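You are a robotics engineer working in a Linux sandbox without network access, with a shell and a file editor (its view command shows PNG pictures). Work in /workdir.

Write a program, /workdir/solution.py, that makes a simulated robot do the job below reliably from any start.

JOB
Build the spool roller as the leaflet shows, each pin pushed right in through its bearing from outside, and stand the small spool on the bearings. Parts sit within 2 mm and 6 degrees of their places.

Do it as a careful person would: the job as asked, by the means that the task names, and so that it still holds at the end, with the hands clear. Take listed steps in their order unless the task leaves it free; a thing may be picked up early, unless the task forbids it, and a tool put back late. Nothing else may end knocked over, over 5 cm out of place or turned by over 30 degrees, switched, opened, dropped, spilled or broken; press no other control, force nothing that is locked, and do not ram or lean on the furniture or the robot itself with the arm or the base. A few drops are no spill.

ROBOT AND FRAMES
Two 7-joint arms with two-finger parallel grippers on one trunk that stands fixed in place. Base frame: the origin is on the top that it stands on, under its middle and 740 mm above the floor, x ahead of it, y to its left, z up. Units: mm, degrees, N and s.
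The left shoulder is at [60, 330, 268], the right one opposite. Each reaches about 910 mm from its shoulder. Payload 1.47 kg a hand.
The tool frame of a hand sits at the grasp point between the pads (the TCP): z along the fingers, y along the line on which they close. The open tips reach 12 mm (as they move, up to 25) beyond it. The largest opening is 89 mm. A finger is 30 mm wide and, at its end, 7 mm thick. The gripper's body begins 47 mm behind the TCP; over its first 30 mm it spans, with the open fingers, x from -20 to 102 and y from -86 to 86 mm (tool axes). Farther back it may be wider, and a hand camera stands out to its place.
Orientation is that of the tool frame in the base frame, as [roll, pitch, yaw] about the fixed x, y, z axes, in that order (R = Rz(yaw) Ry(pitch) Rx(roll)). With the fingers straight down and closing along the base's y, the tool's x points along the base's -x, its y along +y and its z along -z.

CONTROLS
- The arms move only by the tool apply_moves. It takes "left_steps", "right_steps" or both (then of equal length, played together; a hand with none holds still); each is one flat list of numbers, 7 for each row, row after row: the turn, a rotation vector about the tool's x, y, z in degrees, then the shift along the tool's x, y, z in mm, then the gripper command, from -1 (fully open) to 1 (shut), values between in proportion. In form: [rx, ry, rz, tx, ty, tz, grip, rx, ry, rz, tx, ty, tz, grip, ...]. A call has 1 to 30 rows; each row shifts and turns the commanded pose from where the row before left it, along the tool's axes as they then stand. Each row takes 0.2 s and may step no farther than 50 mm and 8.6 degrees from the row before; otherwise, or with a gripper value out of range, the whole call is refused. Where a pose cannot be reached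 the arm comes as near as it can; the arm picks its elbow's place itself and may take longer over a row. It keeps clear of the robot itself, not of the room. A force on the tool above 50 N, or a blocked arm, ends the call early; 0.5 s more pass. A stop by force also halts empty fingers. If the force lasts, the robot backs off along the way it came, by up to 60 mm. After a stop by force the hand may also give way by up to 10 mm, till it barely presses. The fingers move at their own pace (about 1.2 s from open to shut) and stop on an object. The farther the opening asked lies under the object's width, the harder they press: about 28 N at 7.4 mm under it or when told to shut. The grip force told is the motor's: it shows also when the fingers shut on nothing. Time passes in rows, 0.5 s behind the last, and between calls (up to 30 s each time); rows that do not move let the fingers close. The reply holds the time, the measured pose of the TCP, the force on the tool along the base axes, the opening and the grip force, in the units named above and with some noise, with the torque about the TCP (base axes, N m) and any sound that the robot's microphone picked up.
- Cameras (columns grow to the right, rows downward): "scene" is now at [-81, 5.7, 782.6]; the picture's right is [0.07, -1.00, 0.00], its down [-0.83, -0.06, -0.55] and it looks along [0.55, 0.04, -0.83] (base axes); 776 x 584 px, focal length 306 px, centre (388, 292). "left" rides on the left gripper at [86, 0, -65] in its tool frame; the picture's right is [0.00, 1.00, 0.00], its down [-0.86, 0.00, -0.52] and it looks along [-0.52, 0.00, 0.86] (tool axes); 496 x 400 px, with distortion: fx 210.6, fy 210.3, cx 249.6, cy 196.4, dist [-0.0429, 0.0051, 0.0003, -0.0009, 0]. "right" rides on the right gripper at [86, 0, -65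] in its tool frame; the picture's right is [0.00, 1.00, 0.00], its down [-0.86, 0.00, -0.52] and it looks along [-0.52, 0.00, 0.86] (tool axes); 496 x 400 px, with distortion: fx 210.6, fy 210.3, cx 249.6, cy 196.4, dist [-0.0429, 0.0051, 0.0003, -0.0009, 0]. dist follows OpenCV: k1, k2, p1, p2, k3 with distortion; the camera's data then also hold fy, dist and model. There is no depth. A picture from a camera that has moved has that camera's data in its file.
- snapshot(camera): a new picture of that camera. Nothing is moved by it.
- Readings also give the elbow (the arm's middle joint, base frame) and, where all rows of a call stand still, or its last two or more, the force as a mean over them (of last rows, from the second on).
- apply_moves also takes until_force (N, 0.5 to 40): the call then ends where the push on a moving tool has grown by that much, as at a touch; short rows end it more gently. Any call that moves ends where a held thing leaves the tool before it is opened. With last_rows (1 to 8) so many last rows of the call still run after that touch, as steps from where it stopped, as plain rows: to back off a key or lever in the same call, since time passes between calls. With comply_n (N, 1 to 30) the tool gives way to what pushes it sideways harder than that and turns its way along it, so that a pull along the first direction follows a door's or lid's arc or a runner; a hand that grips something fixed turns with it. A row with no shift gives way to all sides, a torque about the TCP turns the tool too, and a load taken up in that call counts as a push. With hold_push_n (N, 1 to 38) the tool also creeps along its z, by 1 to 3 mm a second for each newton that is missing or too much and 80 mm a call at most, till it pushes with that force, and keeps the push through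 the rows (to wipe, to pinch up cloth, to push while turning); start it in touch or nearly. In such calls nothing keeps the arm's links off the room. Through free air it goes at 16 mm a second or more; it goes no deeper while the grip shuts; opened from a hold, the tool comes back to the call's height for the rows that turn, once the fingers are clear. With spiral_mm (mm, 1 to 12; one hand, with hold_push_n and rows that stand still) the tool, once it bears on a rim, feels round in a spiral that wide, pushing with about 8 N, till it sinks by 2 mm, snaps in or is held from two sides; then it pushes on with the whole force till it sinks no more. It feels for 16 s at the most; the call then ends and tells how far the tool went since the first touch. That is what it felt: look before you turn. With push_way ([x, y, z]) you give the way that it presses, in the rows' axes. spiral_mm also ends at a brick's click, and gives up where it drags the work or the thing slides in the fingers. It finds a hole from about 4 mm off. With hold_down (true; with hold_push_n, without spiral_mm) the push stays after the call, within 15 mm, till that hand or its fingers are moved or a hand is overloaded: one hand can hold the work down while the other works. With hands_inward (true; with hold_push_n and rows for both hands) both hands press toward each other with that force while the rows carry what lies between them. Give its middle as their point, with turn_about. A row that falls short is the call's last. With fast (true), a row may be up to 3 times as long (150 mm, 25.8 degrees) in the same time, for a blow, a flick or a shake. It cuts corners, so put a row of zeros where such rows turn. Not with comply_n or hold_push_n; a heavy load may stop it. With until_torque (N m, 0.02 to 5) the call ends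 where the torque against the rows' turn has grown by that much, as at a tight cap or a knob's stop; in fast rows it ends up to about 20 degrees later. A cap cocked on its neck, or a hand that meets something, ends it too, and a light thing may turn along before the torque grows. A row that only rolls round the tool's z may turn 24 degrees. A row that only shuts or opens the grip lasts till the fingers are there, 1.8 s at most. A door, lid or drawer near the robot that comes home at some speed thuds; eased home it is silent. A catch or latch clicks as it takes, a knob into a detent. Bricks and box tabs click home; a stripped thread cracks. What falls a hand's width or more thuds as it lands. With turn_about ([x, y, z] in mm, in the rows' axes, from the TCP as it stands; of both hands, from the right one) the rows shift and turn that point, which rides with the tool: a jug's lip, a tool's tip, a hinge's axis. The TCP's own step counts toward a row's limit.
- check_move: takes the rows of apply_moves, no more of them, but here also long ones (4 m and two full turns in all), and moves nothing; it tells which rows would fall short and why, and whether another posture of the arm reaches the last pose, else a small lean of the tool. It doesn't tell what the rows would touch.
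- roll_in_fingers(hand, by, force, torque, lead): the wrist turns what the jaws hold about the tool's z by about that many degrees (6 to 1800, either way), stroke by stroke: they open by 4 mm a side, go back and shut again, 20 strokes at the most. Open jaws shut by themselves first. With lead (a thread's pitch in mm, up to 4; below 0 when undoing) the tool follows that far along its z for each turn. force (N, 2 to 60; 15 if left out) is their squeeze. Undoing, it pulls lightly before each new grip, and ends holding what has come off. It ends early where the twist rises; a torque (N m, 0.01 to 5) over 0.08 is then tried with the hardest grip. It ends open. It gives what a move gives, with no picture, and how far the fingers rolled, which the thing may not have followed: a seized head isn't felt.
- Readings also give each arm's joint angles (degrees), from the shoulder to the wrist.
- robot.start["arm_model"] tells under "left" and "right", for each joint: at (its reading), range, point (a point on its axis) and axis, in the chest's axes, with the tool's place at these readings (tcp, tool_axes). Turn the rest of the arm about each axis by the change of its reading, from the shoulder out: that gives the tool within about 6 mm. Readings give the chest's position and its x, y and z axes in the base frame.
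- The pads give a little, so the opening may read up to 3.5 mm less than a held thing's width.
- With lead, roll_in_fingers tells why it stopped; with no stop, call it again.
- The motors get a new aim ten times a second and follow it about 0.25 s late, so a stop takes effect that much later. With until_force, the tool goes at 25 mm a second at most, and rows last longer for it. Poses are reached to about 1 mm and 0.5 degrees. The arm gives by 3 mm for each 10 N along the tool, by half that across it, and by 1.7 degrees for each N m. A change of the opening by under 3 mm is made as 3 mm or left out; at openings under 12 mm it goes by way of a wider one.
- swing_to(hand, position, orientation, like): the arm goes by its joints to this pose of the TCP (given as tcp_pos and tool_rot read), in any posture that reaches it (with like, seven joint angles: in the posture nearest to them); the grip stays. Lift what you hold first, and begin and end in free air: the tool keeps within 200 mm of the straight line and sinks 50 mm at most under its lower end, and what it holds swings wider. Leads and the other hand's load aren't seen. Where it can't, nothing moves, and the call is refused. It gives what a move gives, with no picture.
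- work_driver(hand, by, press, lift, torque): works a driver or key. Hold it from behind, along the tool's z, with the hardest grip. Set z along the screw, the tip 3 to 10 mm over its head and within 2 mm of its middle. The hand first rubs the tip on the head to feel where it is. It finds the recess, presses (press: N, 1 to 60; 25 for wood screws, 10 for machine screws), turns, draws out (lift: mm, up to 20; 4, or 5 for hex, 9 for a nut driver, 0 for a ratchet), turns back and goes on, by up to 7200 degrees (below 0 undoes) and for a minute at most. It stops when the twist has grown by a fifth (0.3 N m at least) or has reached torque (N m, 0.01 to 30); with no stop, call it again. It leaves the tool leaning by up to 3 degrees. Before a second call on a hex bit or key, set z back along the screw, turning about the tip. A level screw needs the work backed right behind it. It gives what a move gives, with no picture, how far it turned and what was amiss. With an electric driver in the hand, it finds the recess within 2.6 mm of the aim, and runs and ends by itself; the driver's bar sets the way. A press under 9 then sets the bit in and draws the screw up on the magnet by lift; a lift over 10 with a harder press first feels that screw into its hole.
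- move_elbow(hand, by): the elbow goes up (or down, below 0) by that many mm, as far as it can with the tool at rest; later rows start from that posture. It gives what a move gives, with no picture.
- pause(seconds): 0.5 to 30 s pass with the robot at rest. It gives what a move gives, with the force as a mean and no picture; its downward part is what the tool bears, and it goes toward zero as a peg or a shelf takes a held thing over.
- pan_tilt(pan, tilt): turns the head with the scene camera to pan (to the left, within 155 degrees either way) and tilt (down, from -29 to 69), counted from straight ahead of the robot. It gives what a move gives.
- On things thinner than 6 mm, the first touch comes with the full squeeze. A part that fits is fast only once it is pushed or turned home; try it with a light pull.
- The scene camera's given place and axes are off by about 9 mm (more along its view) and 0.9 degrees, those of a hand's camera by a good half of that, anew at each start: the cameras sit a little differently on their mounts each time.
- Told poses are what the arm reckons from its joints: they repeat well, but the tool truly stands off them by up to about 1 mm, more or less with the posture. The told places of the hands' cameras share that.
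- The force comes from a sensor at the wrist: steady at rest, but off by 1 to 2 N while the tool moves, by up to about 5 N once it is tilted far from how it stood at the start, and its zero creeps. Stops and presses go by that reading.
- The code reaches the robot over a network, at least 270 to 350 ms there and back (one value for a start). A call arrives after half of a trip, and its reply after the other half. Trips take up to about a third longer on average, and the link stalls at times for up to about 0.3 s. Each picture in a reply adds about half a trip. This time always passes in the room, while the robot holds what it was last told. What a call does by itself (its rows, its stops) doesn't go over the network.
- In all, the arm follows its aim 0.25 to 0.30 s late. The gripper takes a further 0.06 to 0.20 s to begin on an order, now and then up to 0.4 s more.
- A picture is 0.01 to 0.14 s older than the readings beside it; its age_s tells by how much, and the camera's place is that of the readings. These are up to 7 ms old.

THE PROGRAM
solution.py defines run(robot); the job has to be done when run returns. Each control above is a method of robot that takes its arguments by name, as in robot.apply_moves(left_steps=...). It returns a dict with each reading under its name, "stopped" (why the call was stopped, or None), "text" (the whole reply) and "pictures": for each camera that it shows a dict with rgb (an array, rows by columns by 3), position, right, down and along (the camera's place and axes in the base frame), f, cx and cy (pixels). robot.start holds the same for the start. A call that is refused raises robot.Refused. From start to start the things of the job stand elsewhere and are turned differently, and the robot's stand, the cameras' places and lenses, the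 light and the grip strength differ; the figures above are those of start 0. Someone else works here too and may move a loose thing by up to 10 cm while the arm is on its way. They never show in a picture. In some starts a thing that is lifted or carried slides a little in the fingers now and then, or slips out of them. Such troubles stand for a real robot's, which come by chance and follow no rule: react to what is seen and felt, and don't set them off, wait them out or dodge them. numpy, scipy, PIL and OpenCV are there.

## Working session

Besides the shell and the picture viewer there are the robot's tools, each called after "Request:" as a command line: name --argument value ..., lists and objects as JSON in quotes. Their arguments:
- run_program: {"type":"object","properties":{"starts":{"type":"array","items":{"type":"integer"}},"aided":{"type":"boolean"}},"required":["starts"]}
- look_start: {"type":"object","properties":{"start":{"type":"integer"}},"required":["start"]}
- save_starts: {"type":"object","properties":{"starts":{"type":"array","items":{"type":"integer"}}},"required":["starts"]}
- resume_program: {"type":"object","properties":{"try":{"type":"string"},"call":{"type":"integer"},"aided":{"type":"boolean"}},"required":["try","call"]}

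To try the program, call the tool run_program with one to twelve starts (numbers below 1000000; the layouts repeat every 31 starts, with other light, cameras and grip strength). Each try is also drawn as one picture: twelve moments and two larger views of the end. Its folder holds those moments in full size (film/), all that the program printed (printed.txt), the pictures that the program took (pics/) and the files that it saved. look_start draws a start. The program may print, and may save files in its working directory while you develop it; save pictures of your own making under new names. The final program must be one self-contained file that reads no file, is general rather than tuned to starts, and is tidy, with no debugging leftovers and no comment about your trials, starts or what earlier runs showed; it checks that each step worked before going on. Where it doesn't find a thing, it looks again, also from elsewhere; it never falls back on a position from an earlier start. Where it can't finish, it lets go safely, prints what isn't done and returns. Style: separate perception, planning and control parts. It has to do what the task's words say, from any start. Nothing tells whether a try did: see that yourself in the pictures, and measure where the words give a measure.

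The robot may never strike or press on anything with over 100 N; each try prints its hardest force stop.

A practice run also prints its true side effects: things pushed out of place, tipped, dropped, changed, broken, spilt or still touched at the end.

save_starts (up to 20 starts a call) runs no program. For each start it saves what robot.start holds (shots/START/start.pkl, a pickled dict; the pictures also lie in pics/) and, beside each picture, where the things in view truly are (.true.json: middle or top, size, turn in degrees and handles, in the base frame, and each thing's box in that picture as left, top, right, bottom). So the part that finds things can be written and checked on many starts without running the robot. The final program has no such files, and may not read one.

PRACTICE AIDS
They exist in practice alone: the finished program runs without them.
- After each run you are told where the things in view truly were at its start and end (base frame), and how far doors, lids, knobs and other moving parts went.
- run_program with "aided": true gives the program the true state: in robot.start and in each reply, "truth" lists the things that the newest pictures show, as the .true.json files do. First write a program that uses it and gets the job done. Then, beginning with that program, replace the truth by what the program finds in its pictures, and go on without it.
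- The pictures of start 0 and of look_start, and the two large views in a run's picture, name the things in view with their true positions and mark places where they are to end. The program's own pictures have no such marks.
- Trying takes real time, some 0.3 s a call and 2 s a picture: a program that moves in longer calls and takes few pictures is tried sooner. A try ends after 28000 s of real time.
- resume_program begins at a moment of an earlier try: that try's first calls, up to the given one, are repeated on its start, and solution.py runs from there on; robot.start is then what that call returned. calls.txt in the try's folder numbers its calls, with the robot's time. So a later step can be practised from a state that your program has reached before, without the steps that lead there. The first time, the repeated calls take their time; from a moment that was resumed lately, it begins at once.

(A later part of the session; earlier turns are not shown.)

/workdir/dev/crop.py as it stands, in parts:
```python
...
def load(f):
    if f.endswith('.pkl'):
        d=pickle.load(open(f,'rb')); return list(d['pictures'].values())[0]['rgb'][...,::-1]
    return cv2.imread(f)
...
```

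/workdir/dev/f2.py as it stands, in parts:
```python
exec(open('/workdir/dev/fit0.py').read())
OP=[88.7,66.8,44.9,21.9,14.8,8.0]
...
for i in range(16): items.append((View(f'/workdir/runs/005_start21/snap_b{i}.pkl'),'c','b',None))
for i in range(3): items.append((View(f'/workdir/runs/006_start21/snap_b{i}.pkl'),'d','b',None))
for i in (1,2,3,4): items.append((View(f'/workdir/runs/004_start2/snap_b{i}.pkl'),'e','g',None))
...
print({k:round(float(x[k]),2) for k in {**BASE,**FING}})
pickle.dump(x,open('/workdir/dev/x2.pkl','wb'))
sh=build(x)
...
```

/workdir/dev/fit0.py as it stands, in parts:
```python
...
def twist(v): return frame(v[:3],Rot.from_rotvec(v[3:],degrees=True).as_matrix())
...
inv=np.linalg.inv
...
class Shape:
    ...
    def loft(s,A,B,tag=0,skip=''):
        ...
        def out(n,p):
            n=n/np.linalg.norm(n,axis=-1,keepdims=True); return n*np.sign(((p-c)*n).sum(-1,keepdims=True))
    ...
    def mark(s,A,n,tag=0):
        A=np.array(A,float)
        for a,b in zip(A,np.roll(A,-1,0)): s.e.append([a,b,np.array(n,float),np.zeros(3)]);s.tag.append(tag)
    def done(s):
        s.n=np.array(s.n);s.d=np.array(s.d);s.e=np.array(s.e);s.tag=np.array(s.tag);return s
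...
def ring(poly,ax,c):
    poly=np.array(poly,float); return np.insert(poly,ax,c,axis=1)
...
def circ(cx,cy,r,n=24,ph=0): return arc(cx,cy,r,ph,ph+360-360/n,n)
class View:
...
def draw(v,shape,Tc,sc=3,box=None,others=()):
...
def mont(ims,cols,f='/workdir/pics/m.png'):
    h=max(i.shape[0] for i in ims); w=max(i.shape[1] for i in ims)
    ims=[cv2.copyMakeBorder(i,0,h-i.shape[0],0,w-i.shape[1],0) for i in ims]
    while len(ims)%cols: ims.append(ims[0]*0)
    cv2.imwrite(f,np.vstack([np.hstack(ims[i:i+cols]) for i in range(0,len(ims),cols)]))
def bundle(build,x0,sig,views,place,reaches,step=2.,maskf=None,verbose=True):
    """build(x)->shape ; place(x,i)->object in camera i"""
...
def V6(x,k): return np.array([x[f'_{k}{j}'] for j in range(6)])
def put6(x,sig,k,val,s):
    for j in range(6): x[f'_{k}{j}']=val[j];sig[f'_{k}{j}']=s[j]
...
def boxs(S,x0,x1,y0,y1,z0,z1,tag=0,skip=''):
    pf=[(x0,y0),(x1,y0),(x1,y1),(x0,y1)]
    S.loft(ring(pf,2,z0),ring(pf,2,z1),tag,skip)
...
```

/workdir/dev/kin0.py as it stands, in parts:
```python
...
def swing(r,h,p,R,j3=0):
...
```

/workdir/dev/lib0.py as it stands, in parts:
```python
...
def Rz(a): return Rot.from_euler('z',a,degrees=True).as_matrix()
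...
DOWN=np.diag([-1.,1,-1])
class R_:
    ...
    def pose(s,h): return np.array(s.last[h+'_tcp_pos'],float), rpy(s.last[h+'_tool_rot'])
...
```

View /workdir/pics/m.png

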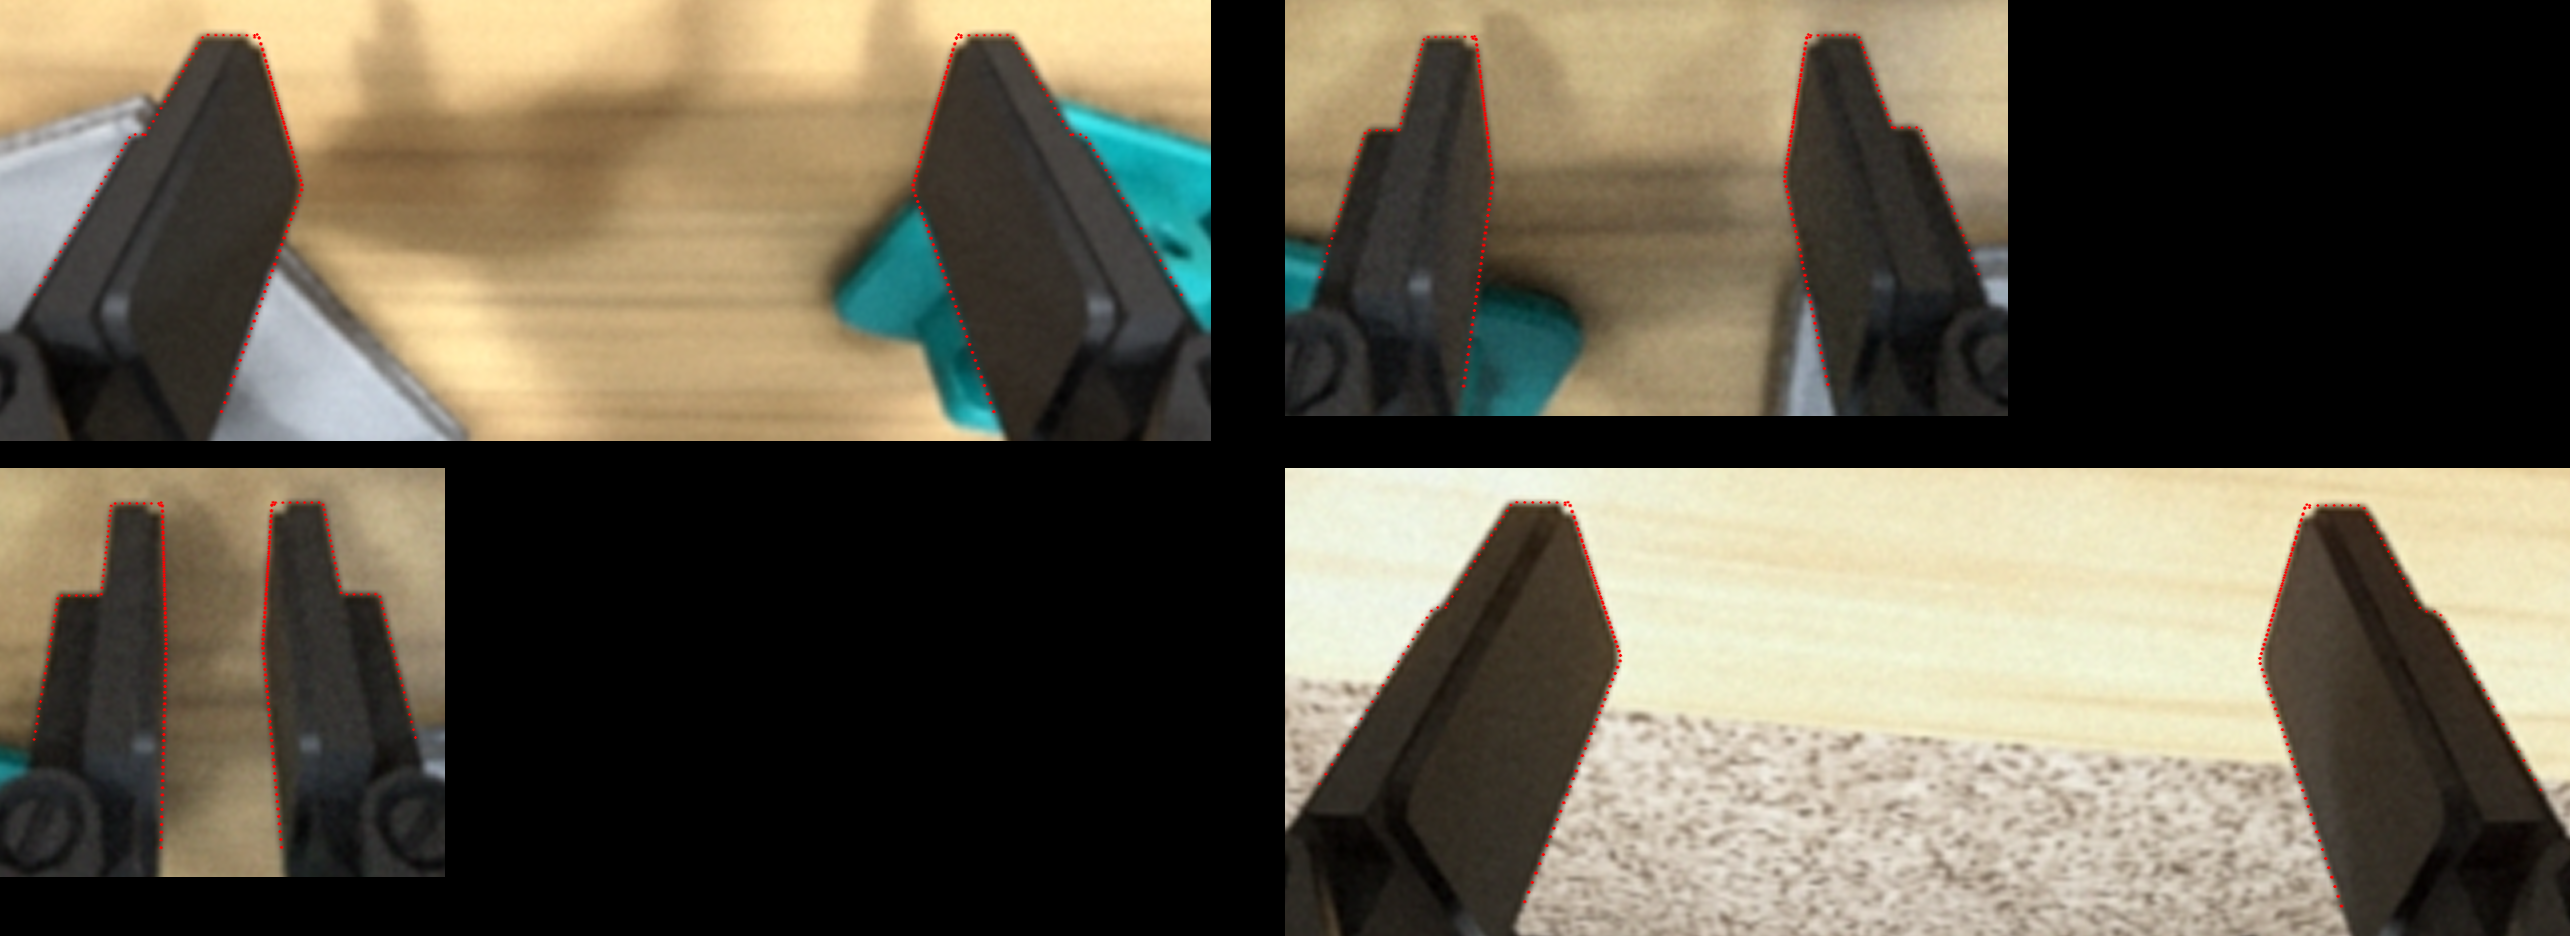

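```bash
cd /workdir; cat >> dev/fit0.py <<'E'
PIN=dict(hl=14,ha=7,sr=3.9,sl=24,cl=1.5,cr=2.4)
def pin_shape(x):
    S=Shape();o=circ(0,0,x['ha']/np.cos(np.pi/8),8,22.5)
    S.loft(ring(o,0,-x['hl']),ring(o,0,0))
    c=circ(0,0,x['sr'],24)
    S.loft(ring(c,0,-.5),ring(c,0,x['sl']-x['cl']),skip='a')
    S.loft(ring(c,0,x['sl']-x['cl']),ring(circ(0,0,x['cr'],24),0,x['sl']),skip='a')
    return S.done()
BEAR=dict(br=11,bw=3.5,bz=21,ku=12.5,kv=6,kv0=4,kz=16,kz1=14,ku0=11.3,s1=9.3,s0=6,fz=4)
def bear_shape(x):
    S=Shape();c=circ(0,x['bz'],x['br'],36)
    S.loft(ring(c,1,-x['bw']),ring(c,1,x['bw']))
    for s in (-1,1):
        boxs(S,-x['ku'],x['ku'],s*x['kv0'],s*x['kv'],x['fz'],x['kz'])
        boxs(S,s*x['ku0'],s*x['ku'],-x['kv0']-.3,x['kv0']+.3,x['fz'],x['kz1'])
        for r in ('s1','s0'): S.mark(ring(circ(0,x['bz'],x[r],20),1,s*x['bw']),[0,s,0])
    return S.done()
SPOOL=dict(R=70,w1=23,w0=20.5,Rf=58,Rh=22,sz=76)
def spool_shape(x):
    S=Shape();c=circ(0,x['sz'],x['R'],72)
    for s in (-1,1):
        S.loft(ring(c,1,s*x['w0']),ring(c,1,s*x['w1']))
        S.mark(ring(circ(0,x['sz'],x['Rh'],30),1,s*x['w1']),[0,s,0])
    c=circ(0,x['sz'],x['Rf'],72);S.loft(ring(c,1,-x['w0']+.3),ring(c,1,x['w0']-.3))
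    return S.done()
E
cat > dev/f3.py <<'E'
exec(open('/workdir/dev/fit0.py').read())
X=pickle.load(open('/workdir/dev/x2.pkl','rb'));out=[]
def run(files,cam,shape,P,pose,ps,fixed,show,sc,step=1):
    vs=[View(f) for f in files];x=dict(P);sig={}
    put6(x,sig,'b',pose,ps)
    for i in range(len(vs)): put6(x,sig,f'v{i}_',[0]*6,[.25,.25,.25,.05,.05,.05])
    place=lambda x,i: inv(vs[i].T@twist(V6(X,cam))@twist(V6(x,f'v{i}_')))@twist(V6(x,'b'))
    x=bundle(shape,x,sig,vs,place,[6,4,3],step=step,verbose=False)
    for k in P: sig[k]=0 if k in fixed else 1
    x=bundle(shape,x,sig,vs,place,[4,3,2,2,1.5],step=step,verbose=False)
    print(V6(x,'b'),{k:round(float(x[k]),2) for k in P})
    out.extend(draw(vs[i],shape(x),place(x,i),sc) for i in show)
B='/workdir/runs/006_start21/'
run([B+f'snap_t{i}.pkl' for i in range(10,20)],'d',pin_shape,PIN,[485,-287,11,0,0,182],[2,2,1,0,1,2],(),(1,3,5),5)
run([B+f'snap_t{i}.pkl' for i in range(10)],'d',bear_shape,BEAR,[397,-346,0,0,0,92],[2,2,1,0,0,2],('bz',),(1,3,5),5)
run([f'/workdir/runs/005_start21/snap_s{i}.pkl' for i in range(4)],'c',spool_shape,SPOOL,[462,244,0,0,0,111],[2,2,1,0,0,2],('sz',),(0,1,2),2.5,3)
mont(out,3)
E
time python3 dev/f3.py
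```

```text
[ 484.53 -286.48   11.53    0.     -0.21  182.16] {'hl': 13.8, 'ha': 7.37, 'sr': 3.78, 'sl': 23.99, 'cl': 2.35, 'cr': 2.03}
[ 396.86 -345.71    1.19    0.      0.     92.49] {'br': 9.69, 'bw': 3.7, 'bz': 21.0, 'ku': 12.88, 'kv': 5.27, 'kv0': 3.82, 'kz': 14.92, 'kz1': 18.12, 'ku0': 12.91, 's1': 9.73, 's0': 5.31, 'fz': 3.47}
[462.42 243.61  -1.34   0.     0.   111.41] {'R': 69.8, 'w1': 22.98, 'w0': 19.01, 'Rf': 58.35, 'Rh': 25.63, 'sz': 76.0}
real	0m2.642s
user	0m4.691s
sys	0m0.175s
```

View /workdir/pics/m.png

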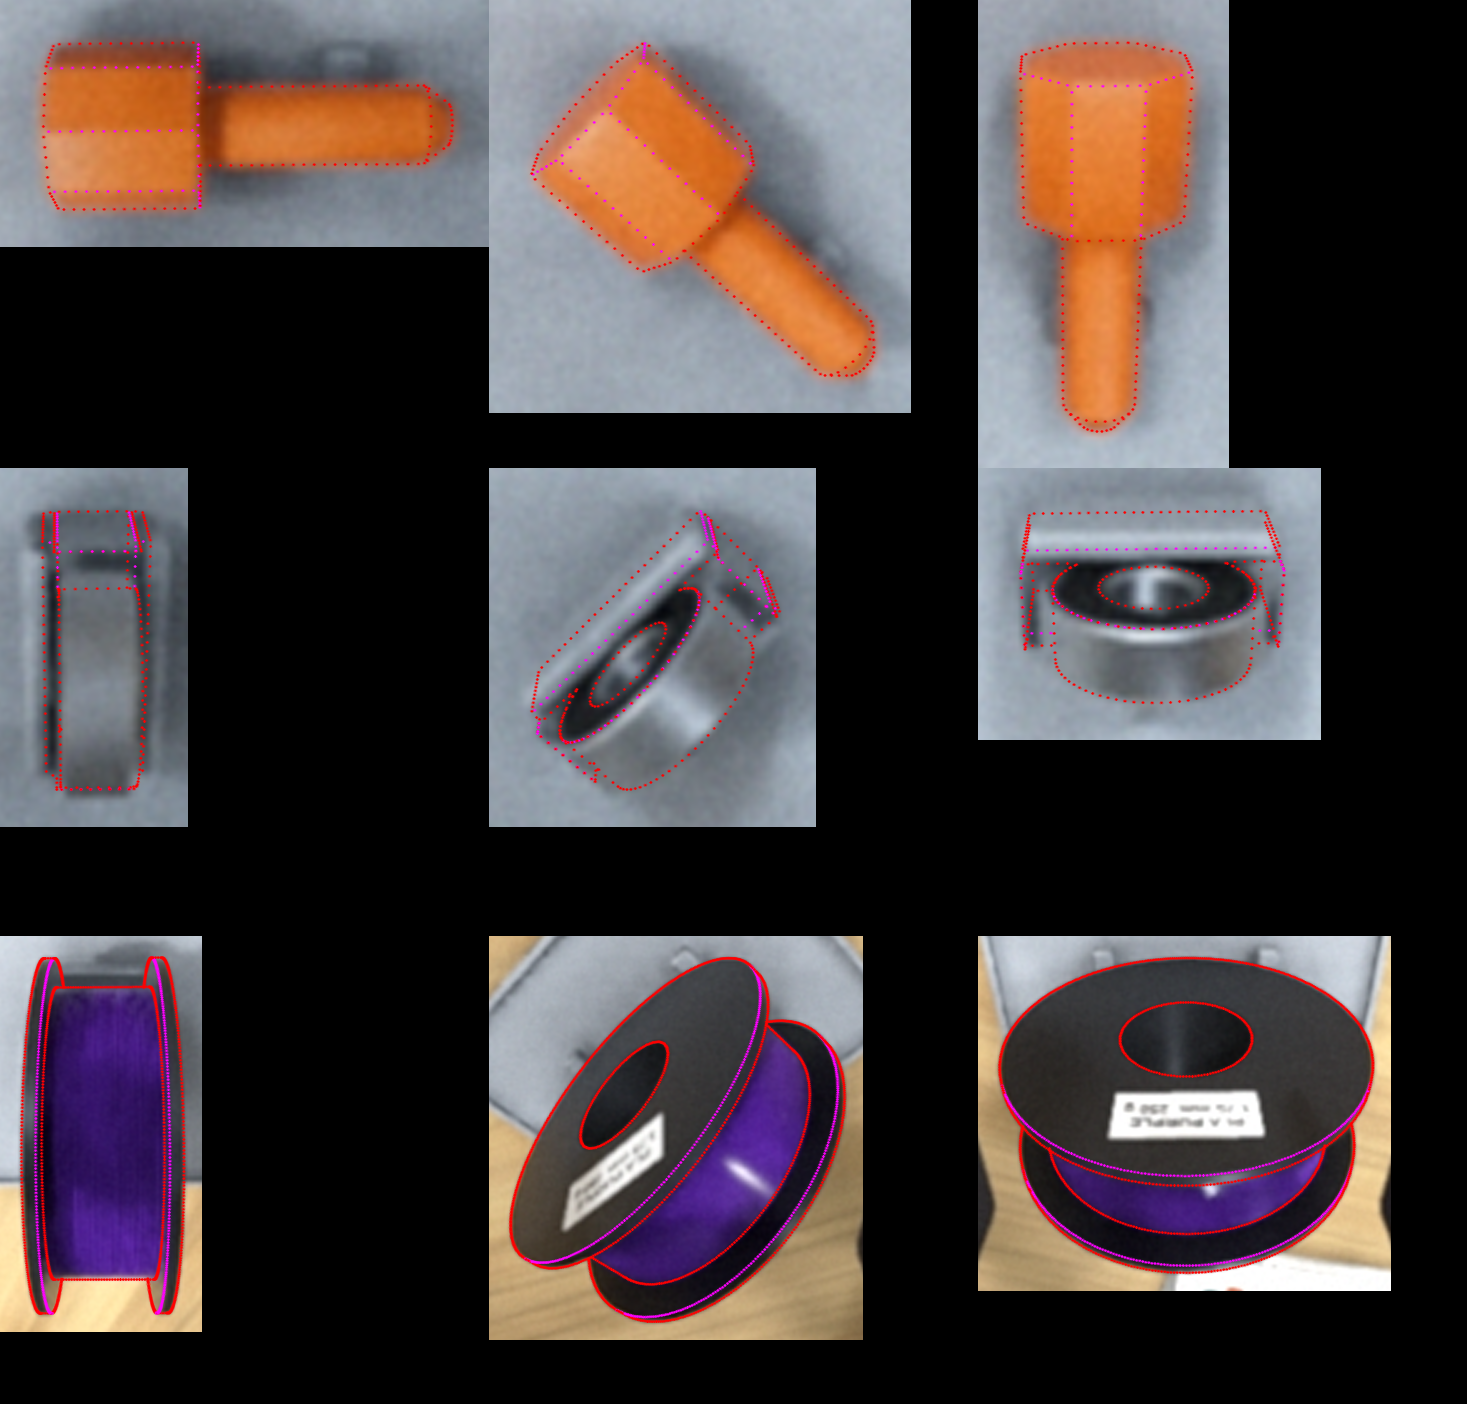

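```bash
cd /workdir; cat dev/lib0.py dev/kin0.py > solution.py; cat >> solution.py <<'E'
def run(robot):
    r=R_(robot)
    swing(r,'left',[450,200,350],Rz(180)@DOWN)
    swing(r,'right',[560,-150,130],Rz(180)@DOWN)
    def show(t):
        p,R=r.pose('right'); print(t,p,Rot.from_matrix((Rz(180)@DOWN).T@R).as_rotvec(degrees=True).round(1),r.last['right_ft_force'],r.last['right_torque'],r.last['right_opening'],r.last['time_s'],r.last['stopped'])
    def mv(t,rows,**k):
        r.last=robot.apply_moves(right_steps=[float(x) for q in rows for x in q],**k); show(t)
    for i in range(4): r.last=robot.pause(seconds=0.5); show('pause')
    for i in range(3): mv('zero',[[0]*6+[-1]])
    for i in range(4): mv('y+.3',[[0,0,0,0,.3,0,-1]])
    for i in range(4): mv('y-.3',[[0,0,0,0,-.3,0,-1]])
    for i in range(4): mv('x+.3',[[0,0,0,.3,0,0,-1]])
    for i in range(4): mv('x-.3',[[0,0,0,-.3,0,0,-1]])
    for i in range(5): mv('z+3',[[0,0,0,0,0,1,-1]]*3)
    for i in range(3): mv('z+8 uf',[[0,0,0,0,0,1,-1]]*8,until_force=4)
    for i in range(2): r.last=robot.pause(seconds=0.5); show('pause')
    for i in range(3):
        mv('z-30',[[0,0,0,0,0,-30,-1]]); r.last=robot.pause(seconds=0.5); show('pause')
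        mv('z+30',[[0,0,0,0,0,30,-1]]+[[0]*6+[-1]]*2); r.last=robot.pause(seconds=0.5); show('pause')
    for i in range(3): mv('rz+.3',[[0,0,.3,0,0,0,-1]])
    for i in range(3): mv('rx+.3',[[.3,0,0,0,0,0,-1]])
    print(robot.check_move(right_steps=[0,0,170,0,0,0,-1]))
    print(robot.check_move(right_steps=[0,0,0,0,600,0,-1]))
E
```

```text
(no output)
```

Request:
run_program --starts '[21]'

```text
start 21: the program ran to its end; ended at 73 s after 55 calls; force stops 0; side effects: none; picture: runs/007_start21/film.png
truly, at the start (base frame, mm): roller base middle [513.0, -58.0, 22.0], turned 69.0 degrees; skate bearing middle [399.0, -402.0, 21.0], turned 92.0 degrees; axle pin middle [494.0, -399.0, 11.0], turned 92.0 degrees; skate bearing middle [397.0, -346.0, 21.0], turned 92.0 degrees; axle pin middle [492.0, -343.0, 11.0], turned 92.0 degrees; skate bearing middle [395.0, -290.0, 21.0], turned 92.0 degrees; axle pin middle [480.0, -287.0, 11.0], turned 92.0 degrees; skate bearing middle [393.0, -234.0, 21.0], turned 92.0 degrees; axle pin middle [478.0, -231.0, 11.0], turned 92.0 degrees; small spool middle [462.0, 244.0, 76.0], turned 111.0 degrees; leaflet middle [194.0, -47.0, 133.0], turned 96.0 degrees; roller parts tray middle [446.0, -317.0, 9.0], turned 92.0 degrees; small spool tray middle [462.0, 244.0, 8.0], turned 111.0 degrees
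truly, at the end (base frame, mm): roller base middle [513.0, -58.0, 22.0], turned 69.0 degrees; skate bearing middle [399.0, -402.0, 21.0], turned 92.0 degrees; axle pin middle [494.0, -399.0, 11.0], turned 92.0 degrees; skate bearing middle [397.0, -346.0, 21.0], turned 92.0 degrees; axle pin middle [492.0, -343.0, 11.0], turned 92.0 degrees; skate bearing middle [395.0, -290.0, 21.0], turned 92.0 degrees; axle pin middle [480.0, -287.0, 11.0], turned 92.0 degrees; skate bearing middle [393.0, -234.0, 21.0], turned 92.0 degrees; axle pin middle [478.0, -231.0, 11.0], turned 92.0 degrees; small spool middle [462.0, 244.0, 76.0], turned 111.0 degrees; roller parts tray middle [446.0, -317.0, 9.0], turned 92.0 degrees; small spool tray middle [462.0, 244.0, 8.0], turned 111.0 degrees; leaflet middle [194.0, -47.0, 133.0], turned 96.0 degrees
.  -0.3 -0. ] [0.0, -0.4, 0.0] [0.06, -0.02, -0.01] 88.7 40.5 None
z+8 uf [ 560.5 -149.8  107.7] [-0.  -0.2 -0. ] [0.2, -0.3, -0.1] [0.04, 0.01, 0.0] 88.7 42.9 None
z+8 uf [ 560.2 -150.    98.9] [-0.  -0.2 -0. ] [0.0, 0.0, 0.4] [0.01, -0.02, 0.0] 88.7 45.3 None
z+8 uf [ 559.9 -150.1   90.3] [-0.  -0.3 -0. ] [-0.1, -0.1, 0.5] [0.02, -0.01, -0.01] 88.7 47.8 None
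pause [ 560.1 -150.    90.6] [-0.  -0.2 -0. ] [-0.1, 0.0, 0.4] [0.0, -0.03, -0.02] 88.7 49.1 None
pause [ 560.1 -150.    90.6] [-0.  -0.2 -0. ] [0.1, -0.1, -0.2] [0.02, 0.0, -0.01] 88.7 50.5 None
z-30 [ 559.7 -150.1  120.6] [-0.   0.1  0.1] [0.0, 0.0, 0.0] [0.0, -0.01, -0.01] 88.7 51.5 None
pause [ 560.  -149.9  120.8] [-0.   0.1 -0. ] [-0.1, -0.2, 0.2] [0.03, -0.03, 0.0] 88.7 52.9 None
z+30 [ 559.5 -149.7   91. ] [-0.1  0.  -0. ] [-0.1, -0.1, 0.2] [0.05, -0.02, -0.02] 88.7 54.3 None
pause [ 559.6 -149.8   91.2] [-0.   0.1 -0. ] [-0.1, -0.3, 0.2] [0.07, -0.02, -0.01] 88.7 55.7 None
z-30 [ 559.5 -150.2  120.5] [-0.   0.1  0.1] [-0.1, 0.1, 0.0] [-0.01, -0.02, -0.02] 88.7 56.7 None
pause [ 560.1 -150.2  121.1] [-0.   0.1 -0. ] [-0.2, -0.2, 0.2] [0.03, -0.04, 0.0] 88.7 58.0 None
z+30 [ 559.8 -149.9   90.7] [-0.1  0.  -0. ] [0.1, 0.0, 0.3] [0.01, 0.0, 0.0] 88.7 59.5 None
pause [ 560.  -149.9   90.9] [-0.   0.1 -0. ] [0.0, 0.1, 0.1] [-0.01, -0.03, -0.01] 88.7 60.8 None
z-30 [ 560.1 -150.4  121. ] [-0.   0.1 -0. ] [0.1, -0.2, 0.2] [0.02, -0.01, 0.0] 88.7 61.9 None
pause [ 560.3 -150.3  121. ] [-0.   0.1 -0. ] [0.0, -0.1, 0.0] [0.02, -0.01, 0.0] 88.7 63.2 None
z+30 [ 560.  -150.1   90.9] [-0.1  0.  -0. ] [-0.1, -0.1, 0.3] [0.01, -0.03, 0.0] 88.7 64.6 None
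pause [ 560.  -150.    91.1] [-0.   0.1 -0. ] [-0.1, -0.3, 0.1] [0.03, -0.04, 0.0] 88.7 66.0 None
rz+.3 [ 560.  -150.1   91.1] [-0.   0.1 -0. ] [-0.1, 0.1, -0.1] [-0.01, -0.03, 0.0] 88.7 67.0 None
rz+.3 [ 560.  -150.1   91.1] [-0.1 -0.   0.5] [0.1, -0.1, 0.4] [0.0, 0.0, 0.01] 88.7 68.1 None
rz+.3 [ 560.  -150.1   91. ] [-0. -0.  1.] [-0.2, -0.2, 0.1] [0.03, -0.04, 0.0] 88.7 69.1 None
rx+.3 [ 560.2 -150.5   90.9] [0.4 0.  1.1] [-0.2, -0.3, -0.2] [0.07, -0.05, -0.01] 88.7 70.2 None
rx+.3 [ 560.  -150.2   91. ] [0.4 0.  1. ] [0.0, 0.2, 0.1] [-0.02, -0.01, -0.01] 88.7 71.2 None
rx+.3 [ 560.  -149.9   91. ] [1.  0.  1.1] [-0.2, -0.4, -0.3] [0.06, -0.03, 0.0] 88.7 72.4 None
{'stopped': None, 'text': 'every row is in reach', 'every row is in reach': '', 'pictures': {}}
{'stopped': None, 'text': 'every row is in reach', 'every row is in reach': '', 'pictures': {}}
```

```bash
cd /workdir; head -38 runs/007_start21/printed.txt
```

```text
swing left [450. 200. 350.] err [-0.5  0.  -0.1] [-0.1  0.  -0.2] None [ 18. -13.   0. 111.   0.  82.  18.] [16.2, -13.1, 1.9, 110.7, 0.5, 82.3, 18.2] 4.2
swing right [ 560. -150.  130.] err [-0.2 -0.1 -0.4] [-0.  -0.2 -0.1] None [ 20.  18.   0. 111.   0.  51.  20.] [19.6, 18.0, 0.2, 110.7, 0.0, 51.5, 19.6] 7.8
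pause [ 559.9 -149.9  129.5] [-0.  -0.2 -0. ] [-0.1, 0.0, -0.1] [0.0, -0.04, -0.01] 88.7 9.1 None
pause [ 559.9 -149.9  129.5] [-0.  -0.2 -0. ] [-0.1, -0.1, 0.0] [0.02, -0.03, -0.01] 88.7 10.4 None
pause [ 559.9 -149.9  129.5] [-0.  -0.2 -0. ] [0.1, -0.1, 0.0] [0.02, -0.01, -0.01] 88.7 11.7 None
pause [ 559.9 -149.9  129.5] [-0.  -0.2 -0. ] [-0.1, 0.0, -0.1] [0.01, -0.04, -0.01] 88.7 13.0 None
zero [ 559.9 -149.9  129.5] [-0.  -0.2 -0. ] [0.0, -0.1, 0.1] [0.02, -0.02, -0.01] 88.7 14.1 None
zero [ 559.9 -149.9  129.5] [-0.  -0.2 -0. ] [-0.1, 0.1, -0.1] [-0.02, -0.04, -0.02] 88.7 15.1 None
zero [ 559.9 -149.9  129.5] [-0.  -0.2 -0. ] [-0.2, -0.3, 0.1] [0.04, -0.06, -0.01] 88.7 16.2 None
y+.3 [ 559.9 -149.9  129.5] [-0.  -0.2 -0. ] [0.0, 0.0, 0.0] [-0.01, -0.01, -0.01] 88.7 17.3 None
y+.3 [ 559.9 -149.9  129.5] [-0.  -0.2 -0. ] [0.0, 0.0, -0.1] [0.01, -0.02, 0.0] 88.7 18.3 None
y+.3 [ 560.  -151.3  129.4] [-0.  -0.2 -0. ] [0.0, 0.2, 0.1] [-0.02, -0.02, -0.01] 88.7 19.3 None
y+.3 [ 560.  -151.1  129.4] [-0.  -0.2 -0. ] [0.3, -0.1, 0.2] [0.02, 0.04, -0.01] 88.7 20.4 None
y-.3 [ 560.  -151.1  129.4] [-0.  -0.2 -0. ] [-0.3, -0.3, 0.2] [0.05, -0.05, 0.0] 88.7 21.5 None
y-.3 [ 559.9 -151.1  129.4] [-0.  -0.2 -0. ] [-0.1, -0.3, 0.1] [0.04, -0.02, -0.01] 88.7 22.5 None
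y-.3 [ 560.1 -150.   129.4] [-0.  -0.2 -0. ] [0.0, -0.4, 0.2] [0.06, 0.0, 0.0] 88.7 23.5 None
y-.3 [ 560.1 -150.1  129.4] [-0.  -0.2 -0. ] [0.0, -0.2, 0.1] [0.03, -0.01, -0.01] 88.7 24.6 None
x+.3 [ 560.1 -150.1  129.4] [-0.  -0.2 -0. ] [0.0, -0.2, 0.1] [0.03, -0.01, -0.01] 88.7 25.8 None
x+.3 [ 561.2 -149.9  130.6] [-0.  -0.2 -0. ] [-0.1, 0.0, -0.1] [0.0, -0.02, 0.01] 88.7 26.9 None
x+.3 [ 561.  -149.9  130.3] [-0.  -0.2 -0. ] [0.0, 0.1, 0.1] [-0.01, -0.02, 0.01] 88.7 27.9 None
x+.3 [ 561.  -149.9  130.3] [-0.  -0.2 -0. ] [-0.1, 0.1, 0.3] [-0.02, -0.02, 0.01] 88.7 29.0 None
x-.3 [ 561.  -149.9  130.3] [-0.  -0.2 -0. ] [0.1, -0.4, 0.1] [0.06, 0.0, 0.01] 88.7 30.1 None
x-.3 [ 561.  -149.9  130.3] [-0.  -0.2 -0. ] [0.3, -0.1, 0.3] [0.01, 0.02, 0.01] 88.7 31.1 None
x-.3 [ 560.  -150.2  130.4] [-0.  -0.2 -0. ] [0.1, 0.0, 0.3] [0.01, 0.0, 0.0] 88.7 32.1 None
x-.3 [ 560.1 -150.1  130.6] [-0.  -0.2 -0. ] [0.0, -0.1, 0.2] [0.03, -0.02, 0.0] 88.7 33.2 None
z+3 [ 559.9 -150.1  126.8] [-0.  -0.2 -0. ] [-0.1, 0.1, 0.3] [-0.01, -0.02, 0.0] 88.7 34.6 None
z+3 [ 560.  -150.2  123.6] [-0.  -0.2 -0. ] [0.0, 0.1, 0.1] [-0.02, -0.01, -0.01] 88.7 36.0 None
z+3 [ 560.  -150.1  120.5] [-0.  -0.2 -0. ] [-0.3, -0.1, 0.1] [0.02, -0.05, 0.01] 88.7 37.5 None
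z+3 [ 560.3 -150.   118.2] [-0.  -0.2 -0. ] [-0.1, -0.3, 0.3] [0.06, -0.03, 0.0] 88.7 39.0 None
z+3 [ 560.1 -150.1  114.6] [-0.  -0.3 -0. ] [0.0, -0.4, 0.0] [0.06, -0.02, -0.01] 88.7 40.5 None
z+8 uf [ 560.5 -149.8  107.7] [-0.  -0.2 -0. ] [0.2, -0.3, -0.1] [0.04, 0.01, 0.0] 88.7 42.9 None
z+8 uf [ 560.2 -150.    98.9] [-0.  -0.2 -0. ] [0.0, 0.0, 0.4] [0.01, -0.02, 0.0] 88.7 45.3 None
z+8 uf [ 559.9 -150.1   90.3] [-0.  -0.3 -0. ] [-0.1, -0.1, 0.5] [0.02, -0.01, -0.01] 88.7 47.8 None
pause [ 560.1 -150.    90.6] [-0.  -0.2 -0. ] [-0.1, 0.0, 0.4] [0.0, -0.03, -0.02] 88.7 49.1 None
pause [ 560.1 -150.    90.6] [-0.  -0.2 -0. ] [0.1, -0.1, -0.2] [0.02, 0.0, -0.01] 88.7 50.5 None
z-30 [ 559.7 -150.1  120.6] [-0.   0.1  0.1] [0.0, 0.0, 0.0] [0.0, -0.01, -0.01] 88.7 51.5 None
pause [ 560.  -149.9  120.8] [-0.   0.1 -0. ] [-0.1, -0.2, 0.2] [0.03, -0.03, 0.0] 88.7 52.9 None
z+30 [ 559.5 -149.7   91. ] [-0.1  0.  -0. ] [-0.1, -0.1, 0.2] [0.05, -0.02, -0.02] 88.7 54.3 None
```

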